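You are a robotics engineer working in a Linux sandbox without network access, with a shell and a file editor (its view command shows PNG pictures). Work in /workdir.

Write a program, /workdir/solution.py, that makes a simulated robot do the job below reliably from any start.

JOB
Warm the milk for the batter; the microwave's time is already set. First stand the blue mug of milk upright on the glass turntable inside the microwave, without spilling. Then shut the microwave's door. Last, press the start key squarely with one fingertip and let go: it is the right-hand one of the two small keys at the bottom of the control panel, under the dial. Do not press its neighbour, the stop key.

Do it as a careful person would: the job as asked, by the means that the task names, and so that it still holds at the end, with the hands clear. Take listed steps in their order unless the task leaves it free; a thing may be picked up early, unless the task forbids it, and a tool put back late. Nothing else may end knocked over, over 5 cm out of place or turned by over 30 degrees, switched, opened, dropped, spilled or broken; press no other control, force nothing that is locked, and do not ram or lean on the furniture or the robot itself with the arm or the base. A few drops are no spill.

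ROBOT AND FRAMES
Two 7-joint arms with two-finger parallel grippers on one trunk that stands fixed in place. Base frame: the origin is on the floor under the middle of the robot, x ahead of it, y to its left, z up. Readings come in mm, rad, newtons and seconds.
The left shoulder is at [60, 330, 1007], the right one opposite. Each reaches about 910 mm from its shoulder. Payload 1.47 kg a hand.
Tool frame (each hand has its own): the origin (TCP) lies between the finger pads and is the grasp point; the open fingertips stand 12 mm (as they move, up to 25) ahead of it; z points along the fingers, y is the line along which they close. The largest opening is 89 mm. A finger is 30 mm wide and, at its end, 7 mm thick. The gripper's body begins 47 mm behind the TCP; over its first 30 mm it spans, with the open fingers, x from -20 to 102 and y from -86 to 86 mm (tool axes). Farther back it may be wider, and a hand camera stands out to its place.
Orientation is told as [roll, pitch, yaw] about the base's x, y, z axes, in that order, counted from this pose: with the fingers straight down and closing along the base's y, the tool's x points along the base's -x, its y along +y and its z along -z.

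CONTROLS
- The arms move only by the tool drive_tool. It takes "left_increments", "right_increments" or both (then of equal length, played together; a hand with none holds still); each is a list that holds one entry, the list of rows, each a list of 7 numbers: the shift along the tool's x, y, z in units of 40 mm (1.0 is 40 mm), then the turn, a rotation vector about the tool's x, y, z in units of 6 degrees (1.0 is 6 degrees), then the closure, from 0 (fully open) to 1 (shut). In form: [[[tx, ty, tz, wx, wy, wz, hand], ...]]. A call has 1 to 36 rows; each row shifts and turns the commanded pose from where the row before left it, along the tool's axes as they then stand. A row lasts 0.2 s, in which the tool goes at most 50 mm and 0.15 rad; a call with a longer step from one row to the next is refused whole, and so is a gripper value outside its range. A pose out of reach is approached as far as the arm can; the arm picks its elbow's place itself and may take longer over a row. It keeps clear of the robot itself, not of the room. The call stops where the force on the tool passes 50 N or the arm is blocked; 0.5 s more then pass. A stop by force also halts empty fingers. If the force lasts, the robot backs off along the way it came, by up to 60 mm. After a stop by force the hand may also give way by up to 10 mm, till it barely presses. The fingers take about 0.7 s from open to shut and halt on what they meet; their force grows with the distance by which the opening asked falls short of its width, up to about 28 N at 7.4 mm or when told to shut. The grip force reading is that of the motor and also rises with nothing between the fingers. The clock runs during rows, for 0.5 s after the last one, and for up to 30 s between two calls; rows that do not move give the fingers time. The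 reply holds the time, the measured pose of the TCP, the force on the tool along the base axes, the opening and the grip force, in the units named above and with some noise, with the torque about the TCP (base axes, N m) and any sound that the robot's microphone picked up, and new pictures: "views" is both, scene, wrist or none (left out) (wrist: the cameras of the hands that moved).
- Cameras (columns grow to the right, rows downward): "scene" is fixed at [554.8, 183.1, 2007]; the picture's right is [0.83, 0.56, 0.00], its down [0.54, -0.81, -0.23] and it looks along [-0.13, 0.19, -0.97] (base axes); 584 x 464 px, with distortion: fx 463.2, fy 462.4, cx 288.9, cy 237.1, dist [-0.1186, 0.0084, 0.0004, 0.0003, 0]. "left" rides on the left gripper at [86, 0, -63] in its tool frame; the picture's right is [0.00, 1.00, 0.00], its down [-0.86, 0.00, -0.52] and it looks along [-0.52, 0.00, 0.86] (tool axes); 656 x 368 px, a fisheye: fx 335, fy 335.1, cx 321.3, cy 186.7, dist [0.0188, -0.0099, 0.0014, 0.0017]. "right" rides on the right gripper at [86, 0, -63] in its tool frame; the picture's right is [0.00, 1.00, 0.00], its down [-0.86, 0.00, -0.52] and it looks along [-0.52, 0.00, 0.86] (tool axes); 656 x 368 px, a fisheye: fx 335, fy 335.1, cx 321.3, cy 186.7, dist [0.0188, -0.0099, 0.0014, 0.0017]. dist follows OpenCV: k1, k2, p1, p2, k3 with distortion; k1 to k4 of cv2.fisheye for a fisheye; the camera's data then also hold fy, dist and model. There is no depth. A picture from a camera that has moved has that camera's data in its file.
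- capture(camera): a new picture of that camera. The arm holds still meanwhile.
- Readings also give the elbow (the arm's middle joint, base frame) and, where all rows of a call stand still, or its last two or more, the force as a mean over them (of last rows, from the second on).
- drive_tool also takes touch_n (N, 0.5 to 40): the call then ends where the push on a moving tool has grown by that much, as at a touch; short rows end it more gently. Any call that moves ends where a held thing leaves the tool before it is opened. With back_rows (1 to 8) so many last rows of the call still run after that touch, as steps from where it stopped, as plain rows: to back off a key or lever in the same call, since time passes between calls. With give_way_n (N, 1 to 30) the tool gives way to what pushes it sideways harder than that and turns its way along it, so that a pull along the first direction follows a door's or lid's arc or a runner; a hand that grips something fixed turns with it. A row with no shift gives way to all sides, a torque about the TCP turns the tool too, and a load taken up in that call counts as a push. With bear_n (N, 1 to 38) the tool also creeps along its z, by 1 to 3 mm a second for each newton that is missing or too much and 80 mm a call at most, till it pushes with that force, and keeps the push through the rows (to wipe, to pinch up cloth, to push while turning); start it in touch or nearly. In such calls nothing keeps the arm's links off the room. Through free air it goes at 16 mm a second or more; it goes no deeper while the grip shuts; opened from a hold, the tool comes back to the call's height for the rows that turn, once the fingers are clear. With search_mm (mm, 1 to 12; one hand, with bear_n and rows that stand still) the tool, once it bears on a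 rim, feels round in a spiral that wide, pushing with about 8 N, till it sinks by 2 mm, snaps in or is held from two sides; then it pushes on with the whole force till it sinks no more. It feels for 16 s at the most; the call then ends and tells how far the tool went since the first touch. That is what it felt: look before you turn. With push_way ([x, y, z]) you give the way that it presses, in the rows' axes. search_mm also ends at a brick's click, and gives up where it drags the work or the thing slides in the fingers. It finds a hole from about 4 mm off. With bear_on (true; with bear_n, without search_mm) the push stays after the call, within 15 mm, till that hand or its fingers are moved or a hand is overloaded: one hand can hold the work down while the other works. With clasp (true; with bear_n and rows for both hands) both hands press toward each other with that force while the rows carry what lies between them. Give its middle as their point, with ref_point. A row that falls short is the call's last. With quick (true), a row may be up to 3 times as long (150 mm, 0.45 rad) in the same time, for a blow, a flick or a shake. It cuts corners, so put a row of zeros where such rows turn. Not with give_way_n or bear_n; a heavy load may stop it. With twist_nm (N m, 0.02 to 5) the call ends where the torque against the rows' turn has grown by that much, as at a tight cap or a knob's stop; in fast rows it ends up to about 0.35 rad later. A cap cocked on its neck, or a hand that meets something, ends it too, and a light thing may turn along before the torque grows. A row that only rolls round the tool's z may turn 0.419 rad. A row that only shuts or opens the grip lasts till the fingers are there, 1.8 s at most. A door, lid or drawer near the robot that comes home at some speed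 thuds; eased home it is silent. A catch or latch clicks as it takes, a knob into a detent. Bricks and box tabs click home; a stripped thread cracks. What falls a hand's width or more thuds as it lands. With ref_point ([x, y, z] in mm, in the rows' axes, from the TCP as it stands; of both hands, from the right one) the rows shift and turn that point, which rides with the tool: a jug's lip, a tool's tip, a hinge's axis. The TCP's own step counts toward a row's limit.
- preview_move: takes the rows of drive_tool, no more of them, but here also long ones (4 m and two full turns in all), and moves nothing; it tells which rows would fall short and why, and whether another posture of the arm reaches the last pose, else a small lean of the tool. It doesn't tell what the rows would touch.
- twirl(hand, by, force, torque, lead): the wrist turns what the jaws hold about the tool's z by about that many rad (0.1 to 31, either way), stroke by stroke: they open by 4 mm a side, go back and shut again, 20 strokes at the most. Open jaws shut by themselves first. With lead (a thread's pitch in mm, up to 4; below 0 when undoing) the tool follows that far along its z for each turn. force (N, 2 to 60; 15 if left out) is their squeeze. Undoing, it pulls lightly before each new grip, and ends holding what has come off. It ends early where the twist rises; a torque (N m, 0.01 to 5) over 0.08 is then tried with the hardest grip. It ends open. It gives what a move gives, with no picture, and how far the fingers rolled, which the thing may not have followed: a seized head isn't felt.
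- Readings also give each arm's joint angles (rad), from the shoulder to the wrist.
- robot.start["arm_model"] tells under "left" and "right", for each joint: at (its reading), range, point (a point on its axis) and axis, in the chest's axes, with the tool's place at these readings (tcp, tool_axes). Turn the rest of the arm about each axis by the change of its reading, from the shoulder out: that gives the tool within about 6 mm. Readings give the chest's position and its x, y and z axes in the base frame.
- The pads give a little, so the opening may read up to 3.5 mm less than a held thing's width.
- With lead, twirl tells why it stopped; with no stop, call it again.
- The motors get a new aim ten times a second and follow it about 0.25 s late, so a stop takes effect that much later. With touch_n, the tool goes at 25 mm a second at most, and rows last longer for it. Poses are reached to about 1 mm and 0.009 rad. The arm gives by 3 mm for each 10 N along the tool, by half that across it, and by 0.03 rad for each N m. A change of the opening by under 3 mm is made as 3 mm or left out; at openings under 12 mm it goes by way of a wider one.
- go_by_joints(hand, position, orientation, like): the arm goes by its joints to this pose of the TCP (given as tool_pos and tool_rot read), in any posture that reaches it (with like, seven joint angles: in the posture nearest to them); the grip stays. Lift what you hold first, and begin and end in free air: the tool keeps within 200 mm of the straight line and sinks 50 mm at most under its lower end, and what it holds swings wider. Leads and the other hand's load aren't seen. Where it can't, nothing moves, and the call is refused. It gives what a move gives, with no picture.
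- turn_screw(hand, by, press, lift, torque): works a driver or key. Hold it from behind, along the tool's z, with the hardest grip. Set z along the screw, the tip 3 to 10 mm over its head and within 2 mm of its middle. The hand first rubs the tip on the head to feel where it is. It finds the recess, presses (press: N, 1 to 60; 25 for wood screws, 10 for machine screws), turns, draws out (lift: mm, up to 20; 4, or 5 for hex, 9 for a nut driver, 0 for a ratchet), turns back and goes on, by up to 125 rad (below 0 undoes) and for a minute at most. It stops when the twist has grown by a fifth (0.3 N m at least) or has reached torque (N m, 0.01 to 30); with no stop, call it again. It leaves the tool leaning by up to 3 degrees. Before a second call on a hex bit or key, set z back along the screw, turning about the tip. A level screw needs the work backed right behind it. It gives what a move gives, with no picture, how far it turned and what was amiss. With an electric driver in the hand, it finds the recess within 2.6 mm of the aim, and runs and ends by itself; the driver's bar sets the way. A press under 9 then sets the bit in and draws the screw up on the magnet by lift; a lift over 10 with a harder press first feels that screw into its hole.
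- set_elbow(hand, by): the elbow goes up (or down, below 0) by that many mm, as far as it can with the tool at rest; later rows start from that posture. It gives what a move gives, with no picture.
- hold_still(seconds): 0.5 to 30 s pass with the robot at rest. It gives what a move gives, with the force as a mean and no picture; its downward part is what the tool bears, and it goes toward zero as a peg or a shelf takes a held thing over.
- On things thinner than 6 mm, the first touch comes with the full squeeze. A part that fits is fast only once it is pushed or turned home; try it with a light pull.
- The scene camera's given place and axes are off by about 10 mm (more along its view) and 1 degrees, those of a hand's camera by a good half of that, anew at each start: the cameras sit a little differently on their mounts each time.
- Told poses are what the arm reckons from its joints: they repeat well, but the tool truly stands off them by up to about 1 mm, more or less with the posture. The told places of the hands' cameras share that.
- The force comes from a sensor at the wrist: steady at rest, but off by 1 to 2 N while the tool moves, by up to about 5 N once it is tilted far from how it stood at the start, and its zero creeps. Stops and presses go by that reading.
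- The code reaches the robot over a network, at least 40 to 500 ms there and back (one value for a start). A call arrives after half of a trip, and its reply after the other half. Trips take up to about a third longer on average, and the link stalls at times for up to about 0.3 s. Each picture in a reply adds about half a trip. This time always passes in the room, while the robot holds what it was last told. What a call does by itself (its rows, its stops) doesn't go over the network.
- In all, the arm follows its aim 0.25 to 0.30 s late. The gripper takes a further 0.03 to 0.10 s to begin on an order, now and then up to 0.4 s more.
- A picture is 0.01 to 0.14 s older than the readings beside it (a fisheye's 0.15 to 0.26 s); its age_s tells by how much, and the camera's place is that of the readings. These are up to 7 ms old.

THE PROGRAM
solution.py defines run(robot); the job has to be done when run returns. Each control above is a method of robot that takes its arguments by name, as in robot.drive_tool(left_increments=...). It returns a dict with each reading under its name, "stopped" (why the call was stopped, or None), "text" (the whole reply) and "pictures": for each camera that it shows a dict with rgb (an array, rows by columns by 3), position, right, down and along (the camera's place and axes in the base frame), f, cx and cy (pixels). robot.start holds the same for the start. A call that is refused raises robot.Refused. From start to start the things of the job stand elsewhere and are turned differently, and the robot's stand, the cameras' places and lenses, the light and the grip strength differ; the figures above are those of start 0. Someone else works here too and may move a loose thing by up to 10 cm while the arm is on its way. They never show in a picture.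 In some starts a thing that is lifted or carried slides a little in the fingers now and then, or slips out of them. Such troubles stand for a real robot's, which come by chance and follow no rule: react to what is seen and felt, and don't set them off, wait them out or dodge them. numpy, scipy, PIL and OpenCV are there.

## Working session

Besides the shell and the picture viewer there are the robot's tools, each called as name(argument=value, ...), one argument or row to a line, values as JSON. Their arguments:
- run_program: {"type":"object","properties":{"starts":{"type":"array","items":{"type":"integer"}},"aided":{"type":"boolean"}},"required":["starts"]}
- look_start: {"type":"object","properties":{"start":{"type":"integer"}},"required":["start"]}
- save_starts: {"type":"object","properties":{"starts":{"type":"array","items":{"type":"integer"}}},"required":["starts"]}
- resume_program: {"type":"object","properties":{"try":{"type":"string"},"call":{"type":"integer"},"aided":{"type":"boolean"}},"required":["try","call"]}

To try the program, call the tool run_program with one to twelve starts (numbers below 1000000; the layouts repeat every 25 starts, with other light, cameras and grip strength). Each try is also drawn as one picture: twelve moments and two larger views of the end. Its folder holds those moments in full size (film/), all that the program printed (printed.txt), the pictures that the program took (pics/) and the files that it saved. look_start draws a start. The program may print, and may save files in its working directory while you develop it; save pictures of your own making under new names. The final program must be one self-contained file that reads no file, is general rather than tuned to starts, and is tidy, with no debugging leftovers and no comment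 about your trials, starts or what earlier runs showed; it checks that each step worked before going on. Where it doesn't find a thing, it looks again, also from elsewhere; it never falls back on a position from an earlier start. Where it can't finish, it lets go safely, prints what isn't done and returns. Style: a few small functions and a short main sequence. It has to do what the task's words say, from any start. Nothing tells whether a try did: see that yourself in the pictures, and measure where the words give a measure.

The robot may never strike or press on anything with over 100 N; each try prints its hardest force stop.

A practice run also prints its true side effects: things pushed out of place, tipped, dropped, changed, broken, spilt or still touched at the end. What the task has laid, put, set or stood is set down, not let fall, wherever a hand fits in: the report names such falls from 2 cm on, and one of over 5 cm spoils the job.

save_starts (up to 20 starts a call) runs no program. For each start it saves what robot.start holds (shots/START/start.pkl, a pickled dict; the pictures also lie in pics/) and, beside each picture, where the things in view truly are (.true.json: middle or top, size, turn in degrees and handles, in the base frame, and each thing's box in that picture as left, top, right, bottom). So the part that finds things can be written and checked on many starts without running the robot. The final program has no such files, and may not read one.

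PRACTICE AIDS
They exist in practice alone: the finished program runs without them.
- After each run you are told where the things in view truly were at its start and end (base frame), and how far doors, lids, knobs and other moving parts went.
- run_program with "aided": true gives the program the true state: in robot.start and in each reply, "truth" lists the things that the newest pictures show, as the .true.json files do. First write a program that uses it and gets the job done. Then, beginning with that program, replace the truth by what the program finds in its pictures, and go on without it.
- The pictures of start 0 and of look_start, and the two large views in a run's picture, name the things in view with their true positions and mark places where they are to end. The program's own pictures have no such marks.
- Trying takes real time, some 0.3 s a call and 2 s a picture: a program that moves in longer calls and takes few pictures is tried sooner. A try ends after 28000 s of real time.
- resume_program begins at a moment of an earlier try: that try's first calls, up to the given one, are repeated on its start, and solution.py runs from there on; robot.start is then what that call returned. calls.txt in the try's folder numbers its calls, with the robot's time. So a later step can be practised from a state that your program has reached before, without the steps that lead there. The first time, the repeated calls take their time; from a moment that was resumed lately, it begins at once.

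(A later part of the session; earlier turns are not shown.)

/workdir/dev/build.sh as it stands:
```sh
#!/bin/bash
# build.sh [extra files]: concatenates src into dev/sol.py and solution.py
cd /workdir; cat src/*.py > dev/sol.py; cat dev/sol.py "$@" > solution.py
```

run_program(
  starts=[7012,7013,7014,7015,7016,7017,7018,7019,7020,7021,7022,7023],
)

```text
start 7012: the program ran to its end; ended at 312 s after 129 calls; force stops 0; side effects: none; picture: runs/038_start7012/film.png
truly, at the start (base frame, mm): mug middle [506.0, -306.0, 957.0], turned 54.0 degrees; microwave plate top [898.0, -272.0, 962.0], turned -128.0 degrees; microwave door middle [732.0, 133.0, 1061.0], turned to 100.0 degrees (shut 0.0, open 100.0); microwave start button middle [584.0, -352.0, 959.0], slid to -0.0 (shut 0.0, open 2.0); microwave stop button middle [611.0, -318.0, 959.0], slid to -0.0 (shut 0.0, open 2.0); microwave time dial middle [590.0, -329.0, 1067.0], turned to 30.0 degrees (shut 0.0, open 330.0)
truly, at the end (base frame, mm): mug middle [888.0, -267.0, 1009.0], turned 39.0 degrees; microwave door middle [762.0, -153.0, 1061.0], turned to -0.0 degrees (shut 0.0, open 100.0); microwave start button middle [584.0, -352.0, 959.0], slid to -0.0 (shut 0.0, open 2.0); microwave stop button middle [611.0, -318.0, 959.0], slid to -0.0 (shut 0.0, open 2.0); microwave time dial middle [590.0, -329.0, 1067.0], turned to 30.0 degrees (shut 0.0, open 330.0); microwave turntable middle [898.0, -272.0, 958.0], turned to 403.3 degrees (shut 0.0, open 90.0); stand mixer beater middle [510.0, -637.0, 1036.0], turned to -0.0 degrees (shut 0.0, open 180.0); mixer bowl middle [498.0, -651.0, 1026.0], turned -128.0 degrees
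truly, parts that move: microwave door turns from 0 (shut) to 100 (open) degrees: 100 at the start, -0 to 100 on the way, -0 at the end; microwave start button slides from 0 (shut) to 2 (open) mm: -0 at the start, -0 to 1 on the way, -0 at the end; microwave stop button slides from 0 (shut) to 2 (open) mm: -0 at the start, -0 to -0 on the way, -0 at the end; microwave time dial turns from 0 (shut) to 330 (open) degrees: 30 at the start, 30 to 30 on the way, 30 at the end; stand mixer beater turns from 0 (shut) to 180 (open) degrees: -0 at the start, -0 to -0 on the way, -0 at the end; stand mixer head turns from 0 (shut) to 50 (open) degrees: -0 at the start, -0 to -0 on the way, -0 at the end; top kitchen unit drawer slides from 0 (shut) to 475 (open) mm: 0 at the start, 0 to 0 on the way, 0 at the end; microwave turntable turns from 0 (shut) to 90 (open) degrees: 0 at the start, 0 to 403.3 on the way, 403.3 at the end

start 7013: the program ran to its end; ended at 400 s after 153 calls; force stops 0; side effects: none; picture: runs/038_start7013/film.png
truly, at the start (base frame, mm): mug middle [676.0, -133.0, 957.0], turned 6.0 degrees; microwave plate top [947.0, 136.0, 962.0], turned -87.0 degrees; microwave door middle [555.0, 330.0, 1061.0], turned to 100.0 degrees (shut 0.0, open 100.0); microwave start button middle [764.0, -132.0, 959.0], slid to -0.0 (shut 0.0, open 2.0); microwave stop button middle [761.0, -88.0, 959.0], slid to -0.0 (shut 0.0, open 2.0)
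truly, at the end (base frame, mm): mug middle [938.0, 137.0, 1009.0], turned 68.0 degrees; microwave door middle [766.0, 135.0, 1061.0], turned to -0.0 degrees (shut 0.0, open 100.0); microwave start button middle [764.0, -132.0, 959.0], slid to -0.0 (shut 0.0, open 2.0); microwave stop button middle [761.0, -88.0, 959.0], slid to -0.0 (shut 0.0, open 2.0); microwave time dial middle [754.0, -110.0, 1067.0], turned to 30.0 degrees (shut 0.0, open 330.0); stand mixer beater middle [896.0, -394.0, 1036.0], turned to -0.0 degrees (shut 0.0, open 180.0); mixer bowl middle [897.0, -413.0, 1026.0], turned -87.0 degrees; stand mixer head middle [977.0, -390.0, 1196.0], turned to -0.0 degrees (shut 0.0, open 50.0)
truly, parts that move: microwave door turns from 0 (shut) to 100 (open) degrees: 100 at the start, -0 to 100 on the way, -0 at the end; microwave start button slides from 0 (shut) to 2 (open) mm: -0 at the start, -0 to 1.9 on the way, -0 at the end; microwave stop button slides from 0 (shut) to 2 (open) mm: -0 at the start, -0 to -0 on the way, -0 at the end; microwave time dial turns from 0 (shut) to 330 (open) degrees: 30 at the start, 30 to 30 on the way, 30 at the end; stand mixer beater turns from 0 (shut) to 180 (open) degrees: -0 at the start, -0 to -0 on the way, -0 at the end; microwave turntable turns from 0 (shut) to 90 (open) degrees: 0 at the start, 0 to 191.7 on the way, 191.7 at the end; top kitchen unit drawer slides from 0 (shut) to 475 (open) mm: 0 at the start, 0 to 0 on the way, 0 at the end; stand mixer head turns from 0 (shut) to 50 (open) degrees: -0 at the start, -0 to -0 on the way, -0 at the end

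start 7014: the program ran to its end; ended at 438 s after 160 calls; force stops 0; side effects: none; picture: runs/038_start7014/film.png
truly, at the start (base frame, mm): mug middle [408.0, -545.0, 957.0], turned 116.0 degrees; microwave plate top [714.0, -636.0, 962.0], turned -141.0 degrees; microwave door middle [637.0, -206.0, 1061.0], turned to 100.0 degrees (shut 0.0, open 100.0); microwave start button middle [389.0, -648.0, 959.0], slid to -0.0 (shut 0.0, open 2.0); microwave stop button middle [423.0, -620.0, 959.0], slid to -0.0 (shut 0.0, open 2.0); microwave time dial middle [401.0, -627.0, 1067.0], turned to 30.0 degrees (shut 0.0, open 330.0)
truly, at the end (base frame, mm): mug middle [707.0, -626.0, 1009.0], turned 86.0 degrees; microwave plate top [714.0, -636.0, 962.0], turned -26.0 degrees; microwave door middle [606.0, -491.0, 1061.0], turned to -0.0 degrees (shut 0.0, open 100.0); microwave start button middle [389.0, -648.0, 959.0], slid to -0.0 (shut 0.0, open 2.0); microwave stop button middle [423.0, -620.0, 959.0], slid to -0.0 (shut 0.0, open 2.0); microwave time dial middle [401.0, -627.0, 1067.0], turned to 30.0 degrees (shut 0.0, open 330.0); stand mixer beater middle [257.0, -910.0, 1036.0], turned to -0.0 degrees (shut 0.0, open 180.0); mixer bowl middle [242.0, -922.0, 1026.0], turned -141.0 degrees; stand mixer head middle [308.0, -973.0, 1196.0], turned to -0.0 degrees (shut 0.0, open 50.0); stand mixer middle [301.0, -965.0, 1022.0], turned -141.0 degrees
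truly, parts that move: microwave door turns from 0 (shut) to 100 (open) degrees: 100 at the start, -0 to 100 on the way, -0 at the end; microwave start button slides from 0 (shut) to 2 (open) mm: -0 at the start, -0 to 1.2 on the way, -0 at the end; microwave stop button slides from 0 (shut) to 2 (open) mm: -0 at the start, -0 to -0 on the way, -0 at the end; microwave time dial turns from 0 (shut) to 330 (open) degrees: 30 at the start, 30 to 30 on the way, 30 at the end; microwave turntable turns from 0 (shut) to 90 (open) degrees: 0 at the start, 0 to 209.9 on the way, 209.9 at the end; stand mixer beater turns from 0 (shut) to 180 (open) degrees: -0 at the start, -0 to -0 on the way, -0 at the end; stand mixer head turns from 0 (shut) to 50 (open) degrees: -0 at the start, -0 to -0 on the way, -0 at the end; top kitchen unit drawer slides from 0 (shut) to 475 (open) mm: 0 at the start, 0 to 0 on the way, 0 at the end

start 7015: the program ran to its end; ended at 345 s after 143 calls; force stops 0; side effects: none; picture: runs/038_start7015/film.png
truly, at the start (base frame, mm): mug middle [372.0, -508.0, 957.0], turned 17.0 degrees; microwave plate top [761.0, -523.0, 962.0], turned -135.0 degrees; microwave door middle [640.0, -103.0, 1061.0], turned to 100.0 degrees (shut 0.0, open 100.0); microwave start button middle [440.0, -568.0, 959.0], slid to -0.0 (shut 0.0, open 2.0); microwave stop button middle [470.0, -537.0, 959.0], slid to -0.0 (shut 0.0, open 2.0); microwave time dial middle [449.0, -546.0, 1067.0], turned to 30.0 degrees (shut 0.0, open 330.0)
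truly, at the end (base frame, mm): mug middle [757.0, -526.0, 1009.0], turned 62.0 degrees; microwave plate top [761.0, -523.0, 962.0], turned -48.0 degrees; microwave door middle [639.0, -390.0, 1061.0], turned to -0.0 degrees (shut 0.0, open 100.0); microwave start button middle [440.0, -568.0, 959.0], slid to -0.0 (shut 0.0, open 2.0); microwave stop button middle [470.0, -537.0, 959.0], slid to -0.0 (shut 0.0, open 2.0); microwave time dial middle [449.0, -546.0, 1067.0], turned to 30.0 degrees (shut 0.0, open 330.0); stand mixer beater middle [334.0, -843.0, 1036.0], turned to -0.0 degrees (shut 0.0, open 180.0); microwave turntable middle [761.0, -523.0, 958.0], turned to 446.8 degrees (shut 0.0, open 90.0); mixer bowl middle [321.0, -856.0, 1026.0], turned -135.0 degrees; stand mixer head middle [392.0, -899.0, 1196.0], turned to -0.0 degrees (shut 0.0, open 50.0)
truly, parts that move: microwave door turns from 0 (shut) to 100 (open) degrees: 100 at the start, -0 to 100 on the way, -0 at the end; microwave start button slides from 0 (shut) to 2 (open) mm: -0 at the start, -0 to 2 on the way, -0 at the end; microwave stop button slides from 0 (shut) to 2 (open) mm: -0 at the start, -0 to -0 on the way, -0 at the end; microwave time dial turns from 0 (shut) to 330 (open) degrees: 30 at the start, 30 to 30 on the way, 30 at the end; stand mixer head turns from 0 (shut) to 50 (open) degrees: -0 at the start, -0 to -0 on the way, -0 at the end; stand mixer speed dial turns from 0 (shut) to 120 (open) degrees: 0 at the start, 0 to 0 on the way, 0 at the end; stand mixer beater turns from 0 (shut) to 180 (open) degrees: -0 at the start, -0 to -0 on the way, -0 at the end; top kitchen unit drawer slides from 0 (shut) to 475 (open) mm: 0 at the start, 0 to 0 on the way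, 0 at the end

start 7016: the program ran to its end; ended at 313 s after 130 calls; force stops 0; side effects: none; picture: runs/038_start7016/film.png
truly, at the start (base frame, mm): mug middle [200.0, -753.0, 957.0], turned 48.0 degrees; microwave plate top [687.0, -701.0, 962.0], turned -141.0 degrees; microwave door middle [615.0, -270.0, 1061.0], turned to 100.0 degrees (shut 0.0, open 100.0); microwave start button middle [362.0, -709.0, 959.0], slid to -0.0 (shut 0.0, open 2.0); microwave stop button middle [397.0, -682.0, 959.0], slid to -0.0 (shut 0.0, open 2.0); microwave time dial middle [374.0, -688.0, 1067.0], turned to 30.0 degrees (shut 0.0, open 330.0); stand mixer beater middle [227.0, -970.0, 1036.0], turned to -0.0 degrees (shut 0.0, open 180.0); mixer bowl middle [212.0, -982.0, 1026.0], turned -141.0 degrees
truly, at the end (base frame, mm): mug middle [699.0, -680.0, 1009.0], turned 45.0 degrees; microwave plate top [687.0, -701.0, 962.0], turned -108.0 degrees; microwave door middle [581.0, -555.0, 1061.0], turned to -0.0 degrees (shut 0.0, open 100.0); microwave start button middle [362.0, -709.0, 959.0], slid to -0.0 (shut 0.0, open 2.0); microwave stop button middle [397.0, -682.0, 959.0], slid to -0.0 (shut 0.0, open 2.0); microwave time dial middle [374.0, -688.0, 1067.0], turned to 30.0 degrees (shut 0.0, open 330.0); stand mixer beater middle [227.0, -970.0, 1036.0], turned to -0.0 degrees (shut 0.0, open 180.0); mixer bowl middle [212.0, -982.0, 1026.0], turned -141.0 degrees; stand mixer head middle [277.0, -1033.0, 1196.0], turned to -0.0 degrees (shut 0.0, open 50.0); stand mixer middle [270.0, -1025.0, 1022.0], turned -141.0 degrees
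truly, parts that move: microwave door turns from 0 (shut) to 100 (open) degrees: 100 at the start, -0 to 100 on the way, -0 at the end; microwave start button slides from 0 (shut) to 2 (open) mm: -0 at the start, -0 to 1.7 on the way, -0 at the end; microwave stop button slides from 0 (shut) to 2 (open) mm: -0 at the start, -0 to -0 on the way, -0 at the end; microwave time dial turns from 0 (shut) to 330 (open) degrees: 30 at the start, 30 to 30 on the way, 30 at the end; stand mixer beater turns from 0 (shut) to 180 (open) degrees: -0 at the start, -0 to -0 on the way, -0 at the end; stand mixer head turns from 0 (shut) to 50 (open) degrees: -0 at the start, -0 to -0 on the way, -0 at the end; top kitchen unit drawer slides from 0 (shut) to 475 (open) mm: 0 at the start, 0 to 0 on the way, 0 at the end; second kitchen unit drawer slides from 0 (shut) to 475 (open) mm: 0 at the start, 0 to 0 on the way, 0 at the end

start 7017: the program ran to its end; ended at 152 s after 74 calls; force stops 0; side effects: none; picture: runs/038_start7017/film.png
truly, at the start (base frame, mm): mug middle [417.0, 90.0, 957.0], turned 63.0 degrees; microwave plate top [672.0, 255.0, 962.0], turned -87.0 degrees; microwave door middle [281.0, 451.0, 1061.0], turned to 100.0 degrees (shut 0.0, open 100.0); microwave start button middle [488.0, -12.0, 959.0], slid to -0.0 (shut 0.0, open 2.0); microwave stop button middle [486.0, 32.0, 959.0], slid to -0.0 (shut 0.0, open 2.0); microwave time dial middle [478.0, 9.0, 1067.0], turned to 30.0 degrees (shut 0.0, open 330.0); stand mixer beater middle [619.0, -276.0, 1036.0], turned to -0.0 degrees (shut 0.0, open 180.0); mixer bowl middle [619.0, -294.0, 1026.0], turned -87.0 degrees; stand mixer head middle [699.0, -272.0, 1196.0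], turned to -0.0 degrees (shut 0.0, open 50.0); microwave turntable middle [672.0, 255.0, 958.0], turned to 0.0 degrees (shut 0.0, open 90.0)
truly, at the end (base frame, mm): mug middle [683.0, 258.0, 1009.0], turned 64.0 degrees; microwave plate top [672.0, 255.0, 962.0], turned -87.0 degrees; microwave door middle [281.0, 451.0, 1061.0], turned to 100.0 degrees (shut 0.0, open 100.0); microwave start button middle [488.0, -12.0, 959.0], slid to -0.0 (shut 0.0, open 2.0); microwave stop button middle [486.0, 32.0, 959.0], slid to -0.0 (shut 0.0, open 2.0); microwave time dial middle [478.0, 9.0, 1067.0], turned to 30.0 degrees (shut 0.0, open 330.0); microwave turntable middle [672.0, 255.0, 958.0], turned to 0.0 degrees (shut 0.0, open 90.0)
truly, parts that move: microwave door turns from 0 (shut) to 100 (open) degrees: 100 at the start, 100 to 100 on the way, 100 at the end; microwave start button slides from 0 (shut) to 2 (open) mm: -0 at the start, -0 to -0 on the way, -0 at the end; microwave stop button slides from 0 (shut) to 2 (open) mm: -0 at the start, -0 to -0 on the way, -0 at the end; microwave time dial turns from 0 (shut) to 330 (open) degrees: 30 at the start, 30 to 30 on the way, 30 at the end; stand mixer beater turns from 0 (shut) to 180 (open) degrees: -0 at the start, -0 to -0 on the way, -0 at the end; stand mixer head turns from 0 (shut) to 50 (open) degrees: -0 at the start, -0 to -0 on the way, -0 at the end; microwave turntable turns from 0 (shut) to 90 (open) degrees: 0 at the start, 0 to 0 on the way, 0 at the end
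Not done: shutting the door, pressing the start key; the robot's shoulder stands in the door's swing.

start 7018: the program ran to its end; ended at 431 s after 165 calls; force stops 0; side effects: none; picture: runs/038_start7018/film.png
truly, at the start (base frame, mm): mug middle [725.0, -248.0, 957.0], turned -159.0 degrees; microwave plate top [940.0, 212.0, 962.0], turned -84.0 degrees; microwave door middle [538.0, 382.0, 1061.0], turned to 100.0 degrees (shut 0.0, open 100.0); microwave start button middle [773.0, -66.0, 959.0], slid to -0.0 (shut 0.0, open 2.0); microwave stop button middle [768.0, -23.0, 959.0], slid to -0.0 (shut 0.0, open 2.0)
truly, at the end (base frame, mm): microwave door middle [760.0, 201.0, 1061.0], turned to -0.0 degrees (shut 0.0, open 100.0); microwave start button middle [773.0, -66.0, 959.0], slid to -0.0 (shut 0.0, open 2.0); microwave stop button middle [768.0, -23.0, 959.0], slid to -0.0 (shut 0.0, open 2.0); microwave time dial middle [762.0, -45.0, 1067.0], turned to 30.0 degrees (shut 0.0, open 330.0); stand mixer beater middle [921.0, -321.0, 1036.0], turned to -0.0 degrees (shut 0.0, open 180.0); mixer bowl middle [923.0, -339.0, 1026.0], turned -84.0 degrees; stand mixer head middle [1001.0, -312.0, 1196.0], turned to -0.0 degrees (shut 0.0, open 50.0)
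truly, parts that move: microwave door turns from 0 (shut) to 100 (open) degrees: 100 at the start, -0 to 100 on the way, -0 at the end; microwave start button slides from 0 (shut) to 2 (open) mm: -0 at the start, -0 to 2 on the way, -0 at the end; microwave stop button slides from 0 (shut) to 2 (open) mm: -0 at the start, -0 to -0 on the way, -0 at the end; microwave time dial turns from 0 (shut) to 330 (open) degrees: 30 at the start, 30 to 30 on the way, 30 at the end; stand mixer beater turns from 0 (shut) to 180 (open) degrees: -0 at the start, -0 to -0 on the way, -0 at the end; stand mixer head turns from 0 (shut) to 50 (open) degrees: -0 at the start, -0 to -0 on the way, -0 at the end; top kitchen unit drawer slides from 0 (shut) to 475 (open) mm: 0 at the start, 0 to 0 on the way, 0 at the end; second kitchen unit drawer slides from 0 (shut) to 475 (open) mm: 0 at the start, 0 to 0 on the way, 0 at the end

start 7019: the program ran to its end; ended at 369 s after 162 calls; force stops 0; side effects: none; picture: runs/038_start7019/film.png
truly, at the start (base frame, mm): mug middle [487.0, 69.0, 957.0], turned 148.0 degrees; microwave plate top [775.0, 174.0, 962.0], turned -94.0 degrees; microwave door middle [410.0, 415.0, 1061.0], turned to 100.0 degrees (shut 0.0, open 100.0); microwave start button middle [560.0, -69.0, 959.0], slid to -0.0 (shut 0.0, open 2.0); microwave stop button middle [563.0, -25.0, 959.0], slid to -0.0 (shut 0.0, open 2.0); microwave time dial middle [553.0, -46.0, 1067.0], turned to 30.0 degrees (shut 0.0, open 330.0)
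truly, at the end (base frame, mm): mug middle [780.0, 198.0, 1009.0], turned 53.0 degrees; microwave door middle [596.0, 196.0, 1061.0], turned to -0.0 degrees (shut 0.0, open 100.0); microwave start button middle [560.0, -69.0, 959.0], slid to -0.0 (shut 0.0, open 2.0); microwave stop button middle [563.0, -25.0, 959.0], slid to -0.0 (shut 0.0, open 2.0); microwave time dial middle [553.0, -46.0, 1067.0], turned to 30.0 degrees (shut 0.0, open 330.0); microwave turntable middle [775.0, 174.0, 958.0], turned to 408.2 degrees (shut 0.0, open 90.0); stand mixer beater middle [659.0, -346.0, 1036.0], turned to -0.0 degrees (shut 0.0, open 180.0); mixer bowl middle [658.0, -364.0, 1026.0], turned -94.0 degrees
truly, parts that move: microwave door turns from 0 (shut) to 100 (open) degrees: 100 at the start, -0 to 100 on the way, -0 at the end; microwave start button slides from 0 (shut) to 2 (open) mm: -0 at the start, -0 to 2 on the way, -0 at the end; microwave stop button slides from 0 (shut) to 2 (open) mm: -0 at the start, -0 to -0 on the way, -0 at the end; microwave time dial turns from 0 (shut) to 330 (open) degrees: 30 at the start, 30 to 30 on the way, 30 at the end; stand mixer head turns from 0 (shut) to 50 (open) degrees: -0 at the start, -0 to -0 on the way, -0 at the end; stand mixer beater turns from 0 (shut) to 180 (open) degrees: -0 at the start, -0 to -0 on the way, -0 at the end; microwave turntable turns from 0 (shut) to 90 (open) degrees: 0 at the start, 0 to 408.2 on the way, 408.2 at the end; top kitchen unit drawer slides from 0 (shut) to 475 (open) mm: 0 at the start, 0 to 0 on the way, 0 at the end

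start 7020: the program ran to its end; ended at 343 s after 134 calls; force stops 0; side effects: none; picture: runs/038_start7020/film.png
truly, at the start (base frame, mm): mug middle [408.0, -610.0, 957.0], turned 47.0 degrees; microwave plate top [790.0, -621.0, 962.0], turned -138.0 degrees; microwave door middle [693.0, -196.0, 1061.0], turned to 100.0 degrees (shut 0.0, open 100.0); microwave start button middle [467.0, -649.0, 959.0], slid to -0.0 (shut 0.0, open 2.0); microwave stop button middle [499.0, -619.0, 959.0], slid to -0.0 (shut 0.0, open 2.0)
truly, at the end (base frame, mm): mug middle [782.0, -604.0, 1009.0], turned 102.0 degrees; microwave plate top [790.0, -621.0, 962.0], turned -59.0 degrees; microwave door middle [675.0, -482.0, 1061.0], turned to -0.0 degrees (shut 0.0, open 100.0); microwave start button middle [467.0, -649.0, 959.0], slid to -0.0 (shut 0.0, open 2.0); microwave stop button middle [499.0, -619.0, 959.0], slid to -0.0 (shut 0.0, open 2.0); microwave time dial middle [477.0, -628.0, 1067.0], turned to 30.0 degrees (shut 0.0, open 330.0); stand mixer beater middle [347.0, -918.0, 1036.0], turned to -0.0 degrees (shut 0.0, open 180.0); mixer bowl middle [333.0, -930.0, 1026.0], turned -138.0 degrees; stand mixer head middle [401.0, -977.0, 1196.0], turned to -0.0 degrees (shut 0.0, open 50.0)
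truly, parts that move: microwave door turns from 0 (shut) to 100 (open) degrees: 100 at the start, -0 to 100 on the way, -0 at the end; microwave start button slides from 0 (shut) to 2 (open) mm: -0 at the start, -0 to 1.3 on the way, -0 at the end; microwave stop button slides from 0 (shut) to 2 (open) mm: -0 at the start, -0 to -0 on the way, -0 at the end; microwave time dial turns from 0 (shut) to 330 (open) degrees: 30 at the start, 30 to 30 on the way, 30 at the end; stand mixer beater turns from 0 (shut) to 180 (open) degrees: -0 at the start, -0 to -0 on the way, -0 at the end; stand mixer head turns from 0 (shut) to 50 (open) degrees: -0 at the start, -0 to -0 on the way, -0 at the end; top kitchen unit drawer slides from 0 (shut) to 475 (open) mm: 0 at the start, 0 to 0 on the way, 0 at the end; microwave turntable turns from 0 (shut) to 90 (open) degrees: 0 at the start, 0 to 226.1 on the way, 226.1 at the end

start 7021: the program ran to its end; ended at 392 s after 148 calls; force stops 0; side effects: none; picture: runs/038_start7021/film.png
truly, at the start (base frame, mm): mug middle [736.0, -160.0, 957.0], turned 174.0 degrees; microwave plate top [966.0, 244.0, 962.0], turned -84.0 degrees; microwave door middle [564.0, 415.0, 1061.0], turned to 100.0 degrees (shut 0.0, open 100.0); microwave start button middle [798.0, -34.0, 959.0], slid to -0.0 (shut 0.0, open 2.0); microwave stop button middle [793.0, 10.0, 959.0], slid to -0.0 (shut 0.0, open 2.0)
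truly, at the end (base frame, mm): mug middle [960.0, 230.0, 1009.0], turned 16.0 degrees; microwave door middle [786.0, 233.0, 1061.0], turned to -0.0 degrees (shut 0.0, open 100.0); microwave start button middle [798.0, -34.0, 959.0], slid to -0.0 (shut 0.0, open 2.0); microwave stop button middle [793.0, 10.0, 959.0], slid to -0.0 (shut 0.0, open 2.0); microwave time dial middle [787.0, -13.0, 1067.0], turned to 30.0 degrees (shut 0.0, open 330.0); stand mixer beater middle [945.0, -289.0, 1036.0], turned to -0.0 degrees (shut 0.0, open 180.0); mixer bowl middle [947.0, -307.0, 1026.0], turned -84.0 degrees; stand mixer head middle [1025.0, -280.0, 1196.0], turned to -0.0 degrees (shut 0.0, open 50.0)
truly, parts that move: microwave door turns from 0 (shut) to 100 (open) degrees: 100 at the start, -0 to 100 on the way, -0 at the end; microwave start button slides from 0 (shut) to 2 (open) mm: -0 at the start, -0 to 1.5 on the way, -0 at the end; microwave stop button slides from 0 (shut) to 2 (open) mm: -0 at the start, -0 to -0 on the way, -0 at the end; microwave time dial turns from 0 (shut) to 330 (open) degrees: 30 at the start, 30 to 30 on the way, 30 at the end; stand mixer beater turns from 0 (shut) to 180 (open) degrees: -0 at the start, -0 to -0 on the way, -0 at the end; stand mixer head turns from 0 (shut) to 50 (open) degrees: -0 at the start, -0 to -0 on the way, -0 at the end; top kitchen unit drawer slides from 0 (shut) to 475 (open) mm: 0 at the start, 0 to 0 on the way, 0 at the end; second kitchen unit drawer slides from 0 (shut) to 475 (open) mm: 0 at the start, 0 to 0 on the way, 0 at the end

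start 7022: the program ran to its end; ended at 183 s after 81 calls; force stops 0; side effects: none; picture: runs/038_start7022/film.png
truly, at the start (base frame, mm): mug middle [392.0, 1.0, 957.0], turned -62.0 degrees; microwave plate top [643.0, 189.0, 962.0], turned -92.0 degrees; microwave door middle [270.0, 416.0, 1061.0], turned to 100.0 degrees (shut 0.0, open 100.0); microwave start button middle [438.0, -62.0, 959.0], slid to -0.0 (shut 0.0, open 2.0); microwave stop button middle [439.0, -18.0, 959.0], slid to -0.0 (shut 0.0, open 2.0); microwave time dial middle [429.0, -40.0, 1067.0], turned to 30.0 degrees (shut 0.0, open 330.0); stand mixer beater middle [546.0, -336.0, 1036.0], turned to -0.0 degrees (shut 0.0, open 180.0); mixer bowl middle [546.0, -354.0, 1026.0], turned -92.0 degrees; stand mixer head middle [627.0, -339.0, 1196.0], turned to -0.0 degrees (shut 0.0, open 50.0); microwave turntable middle [643.0, 189.0, 958.0], turned to 0.0 degrees (shut 0.0, open 90.0); stand mixer middle [616.0, -338.0, 1022.0], turned -92.0 degrees
truly, at the end (base frame, mm): mug middle [640.0, 170.0, 1009.0], turned -47.0 degrees; microwave plate top [643.0, 189.0, 962.0], turned -92.0 degrees; microwave door middle [270.0, 416.0, 1061.0], turned to 100.0 degrees (shut 0.0, open 100.0); microwave start button middle [438.0, -62.0, 959.0], slid to -0.0 (shut 0.0, open 2.0); microwave stop button middle [439.0, -18.0, 959.0], slid to -0.0 (shut 0.0, open 2.0); microwave time dial middle [429.0, -40.0, 1067.0], turned to 30.0 degrees (shut 0.0, open 330.0); microwave turntable middle [643.0, 189.0, 958.0], turned to 0.0 degrees (shut 0.0, open 90.0)
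truly, parts that move: microwave door turns from 0 (shut) to 100 (open) degrees: 100 at the start, 100 to 100 on the way, 100 at the end; microwave start button slides from 0 (shut) to 2 (open) mm: -0 at the start, -0 to -0 on the way, -0 at the end; microwave stop button slides from 0 (shut) to 2 (open) mm: -0 at the start, -0 to -0 on the way, -0 at the end; microwave time dial turns from 0 (shut) to 330 (open) degrees: 30 at the start, 30 to 30 on the way, 30 at the end; stand mixer beater turns from 0 (shut) to 180 (open) degrees: -0 at the start, -0 to -0 on the way, -0 at the end; stand mixer head turns from 0 (shut) to 50 (open) degrees: -0 at the start, -0 to -0 on the way, -0 at the end; microwave turntable turns from 0 (shut) to 90 (open) degrees: 0 at the start, 0 to 0 on the way, 0 at the end; top kitchen unit drawer slides from 0 (shut) to 475 (open) mm: 0 at the start, 0 to 0 on the way, 0 at the end
Not done: shutting the door, pressing the start key; the robot's shoulder stands in the door's swing.

start 7023: the program ran to its end; ended at 456 s after 164 calls; force stops 0; side effects: none; picture: runs/038_start7023/film.png
truly, at the start (base frame, mm): mug middle [648.0, -394.0, 957.0], turned -5.0 degrees; microwave plate top [906.0, 152.0, 962.0], turned -90.0 degrees; microwave door middle [525.0, 367.0, 1061.0], turned to 100.0 degrees (shut 0.0, open 100.0); microwave start button middle [709.0, -105.0, 959.0], slid to -0.0 (shut 0.0, open 2.0); microwave stop button middle [709.0, -61.0, 959.0], slid to -0.0 (shut 0.0, open 2.0); microwave time dial middle [700.0, -83.0, 1067.0], turned to 30.0 degrees (shut 0.0, open 330.0)
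truly, at the end (base frame, mm): mug middle [888.0, 157.0, 1009.0], turned 168.0 degrees; microwave plate top [906.0, 152.0, 962.0], turned 48.0 degrees; microwave door middle [725.0, 161.0, 1061.0], turned to -0.0 degrees (shut 0.0, open 100.0); microwave start button middle [709.0, -105.0, 959.0], slid to -0.0 (shut 0.0, open 2.0); microwave stop button middle [709.0, -61.0, 959.0], slid to -0.0 (shut 0.0, open 2.0); microwave time dial middle [700.0, -83.0, 1067.0], turned to 30.0 degrees (shut 0.0, open 330.0); stand mixer beater middle [827.0, -375.0, 1036.0], turned to -0.0 degrees (shut 0.0, open 180.0); mixer bowl middle [826.0, -393.0, 1026.0], turned -90.0 degrees; stand mixer head middle [907.0, -375.0, 1196.0], turned to -0.0 degrees (shut 0.0, open 50.0)
truly, parts that move: microwave door turns from 0 (shut) to 100 (open) degrees: 100 at the start, -0 to 100 on the way, -0 at the end; microwave start button slides from 0 (shut) to 2 (open) mm: -0 at the start, -0 to 1.9 on the way, -0 at the end; microwave stop button slides from 0 (shut) to 2 (open) mm: -0 at the start, -0 to -0 on the way, -0 at the end; microwave time dial turns from 0 (shut) to 330 (open) degrees: 30 at the start, 30 to 30 on the way, 30 at the end; microwave turntable turns from 0 (shut) to 90 (open) degrees: 0 at the start, 0 to 236.9 on the way, 236.9 at the end; stand mixer beater turns from 0 (shut) to 180 (open) degrees: -0 at the start, -0 to -0 on the way, -0 at the end; stand mixer head turns from 0 (shut) to 50 (open) degrees: -0 at the start, -0 to -0 on the way, -0 at the end; top kitchen unit drawer slides from 0 (shut) to 475 (open) mm: 0 at the start, 0 to 0 on the way, 0 at the end
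```

```bash
cd /workdir; cat > dev/sheet.py <<'E'
import sys,glob,os,cv2,numpy as np
rows=[]
for run in sys.argv[1:]:
    f=sorted(glob.glob(run+'/pics/*.png')); sc=[i for i,x in enumerate(f) if 'scene' in x]
    k=sc[-1]
    while k-1 in sc: k-=1
    t=[]
    for x in (f[k-1],f[min(sc[-1]+2,len(f)-1)],f[-1]):
        im=cv2.resize(cv2.imread(x),(262,147)); cv2.putText(im,run[-4:]+' '+os.path.basename(x)[:-4],(4,14),0,.45,(0,255,255),1); t.append(im)
    rows.append(np.hstack(t))
    print(run[-4:],len(f),'pictures')
if len(rows)%2: rows.append(0*rows[0])
cv2.imwrite('dev/z.png',np.vstack([np.hstack(rows[i:i+2]) for i in range(0,len(rows),2)]))
E
python3 dev/sheet.py $(ls -d runs/037_* runs/038_* | grep -vE "7004|7017|7022") | tr '\n' ';'
```

```text
7000 15 pictures;7001 17 pictures;7002 17 pictures;7003 23 pictures;7005 19 pictures;7006 15 pictures;7007 17 pictures;7008 15 pictures;7009 17 pictures;7010 17 pictures;7011 15 pictures;7012 15 pictures;7013 17 pictures;7014 17 pictures;7015 15 pictures;7016 15 pictures;7018 17 pictures;7019 17 pictures;7020 15 pictures;7021 17 pictures;7023 17 pictures;
```

View /workdir/dev/z.png

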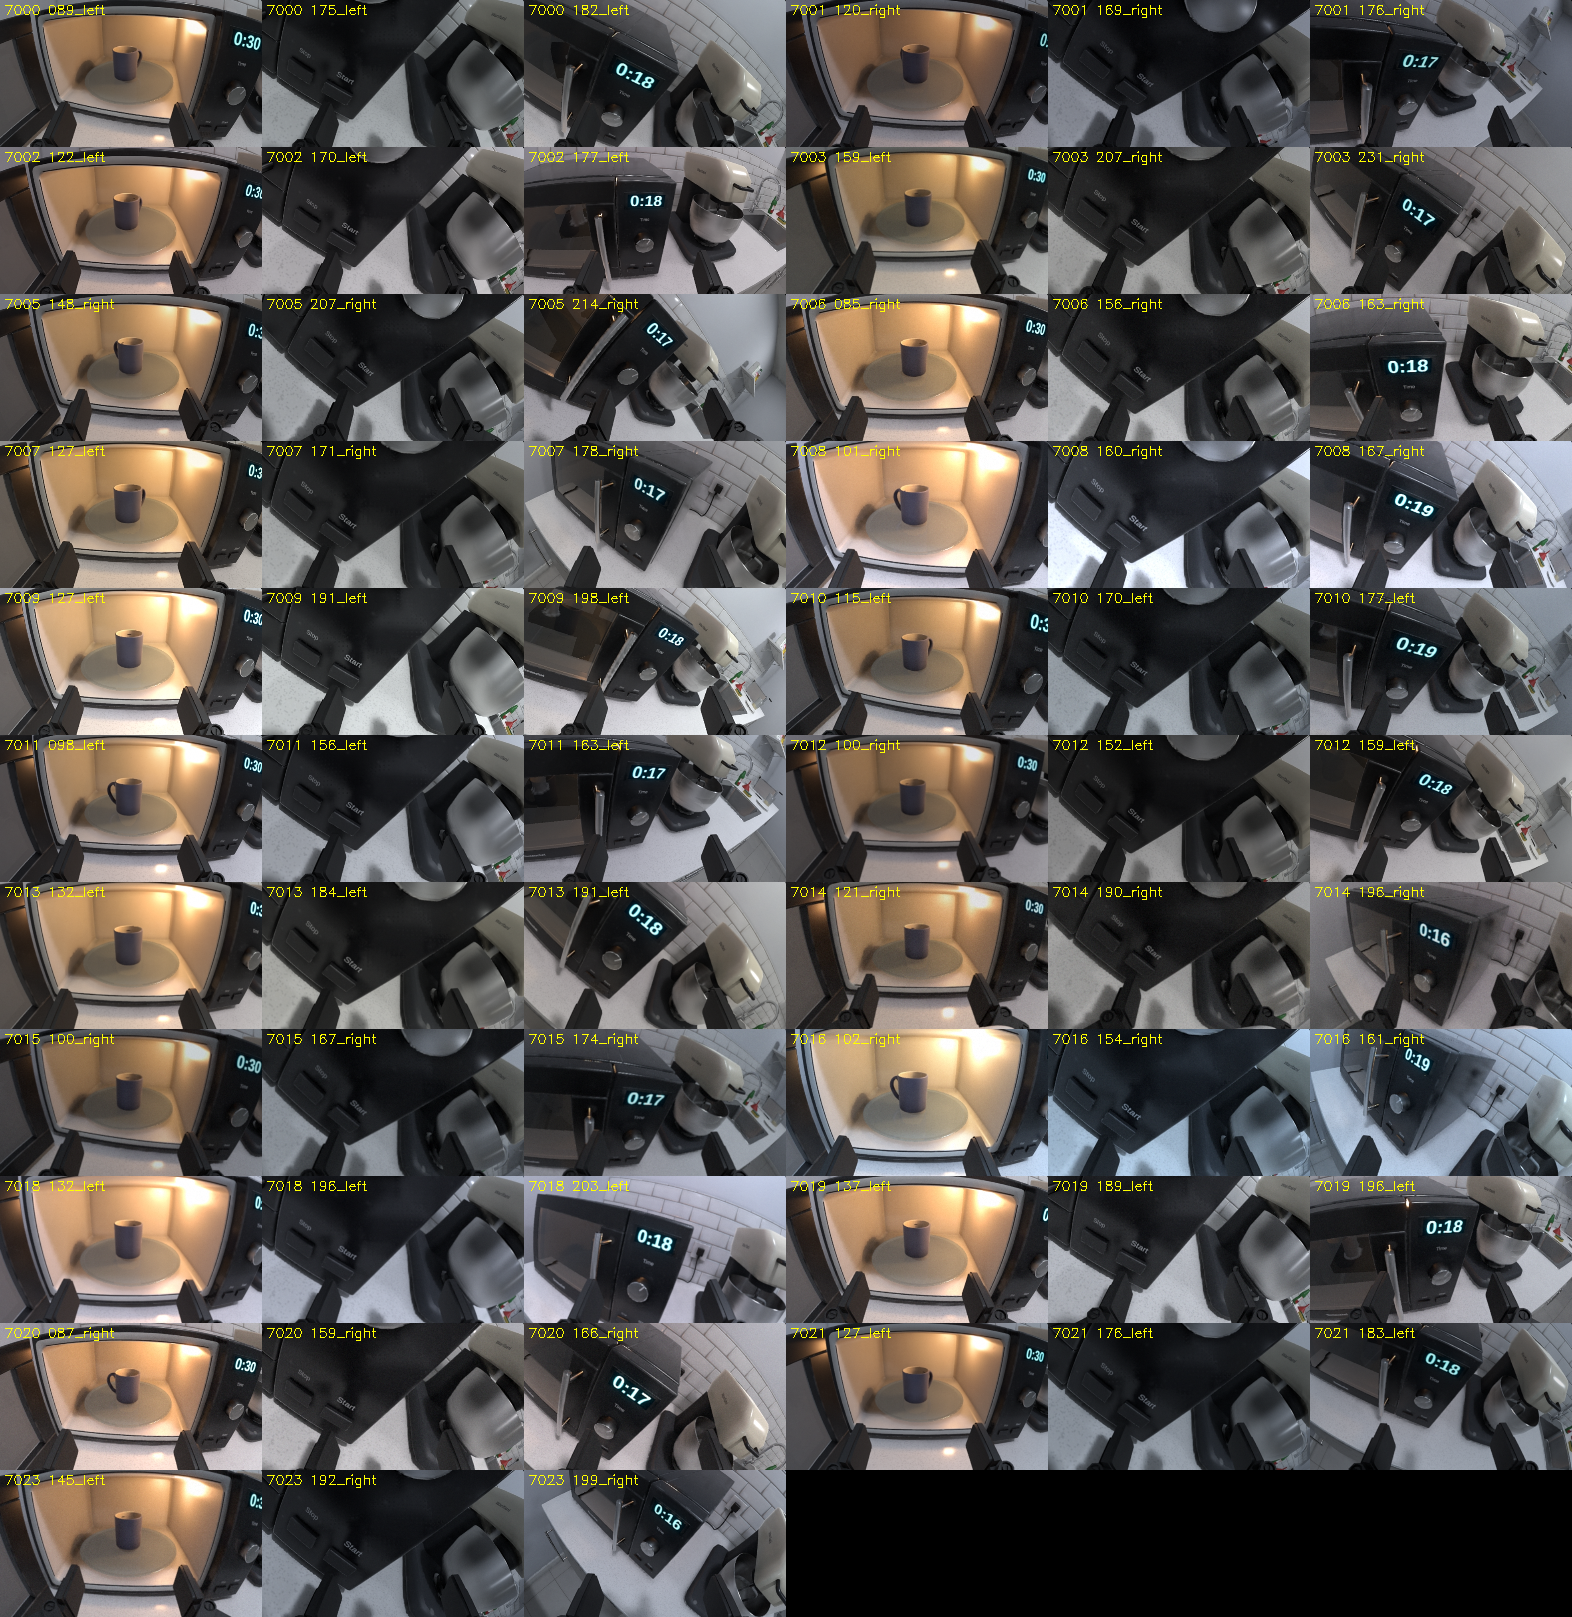

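```bash
cd /workdir; cp solution.py dev/clean_037.py; tail -38 runs/037_start7003/calls.txt | tr '\n' ';'; cat > solution.py <<'E'
def run(robot):
    print("\n".join(l for l in robot.start["text"].splitlines() if not l.startswith(("left","chest"))))
E
```

```text
156 370.4 s drive_tool;157 372.7 s drive_tool;158 373.9 s hold_still;159 374.1 s capture;160 380.3 s drive_tool;161 384.7 s drive_tool;162 385.7 s go_by_joints;163 389.9 s drive_tool;164 391.0 s go_by_joints;165 394.9 s drive_tool;166 395.9 s go_by_joints;167 397.1 s hold_still;168 397.3 s capture;169 403.2 s drive_tool;170 404.4 s hold_still;171 404.5 s capture;172 410.6 s drive_tool;173 411.7 s hold_still;174 411.9 s capture;175 413.2 s hold_still;176 413.4 s capture;177 414.6 s hold_still;178 414.8 s capture;179 416.1 s hold_still;180 416.3 s capture;181 420.1 s drive_tool;182 421.1 s go_by_joints;183 422.3 s hold_still;184 422.5 s capture;185 428.5 s drive_tool;186 429.7 s hold_still;187 429.8 s capture;188 433.6 s drive_tool;189 440.4 s drive_tool;190 442.7 s drive_tool;191 447.6 s drive_tool;192 448.8 s hold_still;193 448.9 s capture;
```

```bash
cd /workdir; dev/build.sh; cmp solution.py dev/clean_037.py && echo same
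```

```text
same
```

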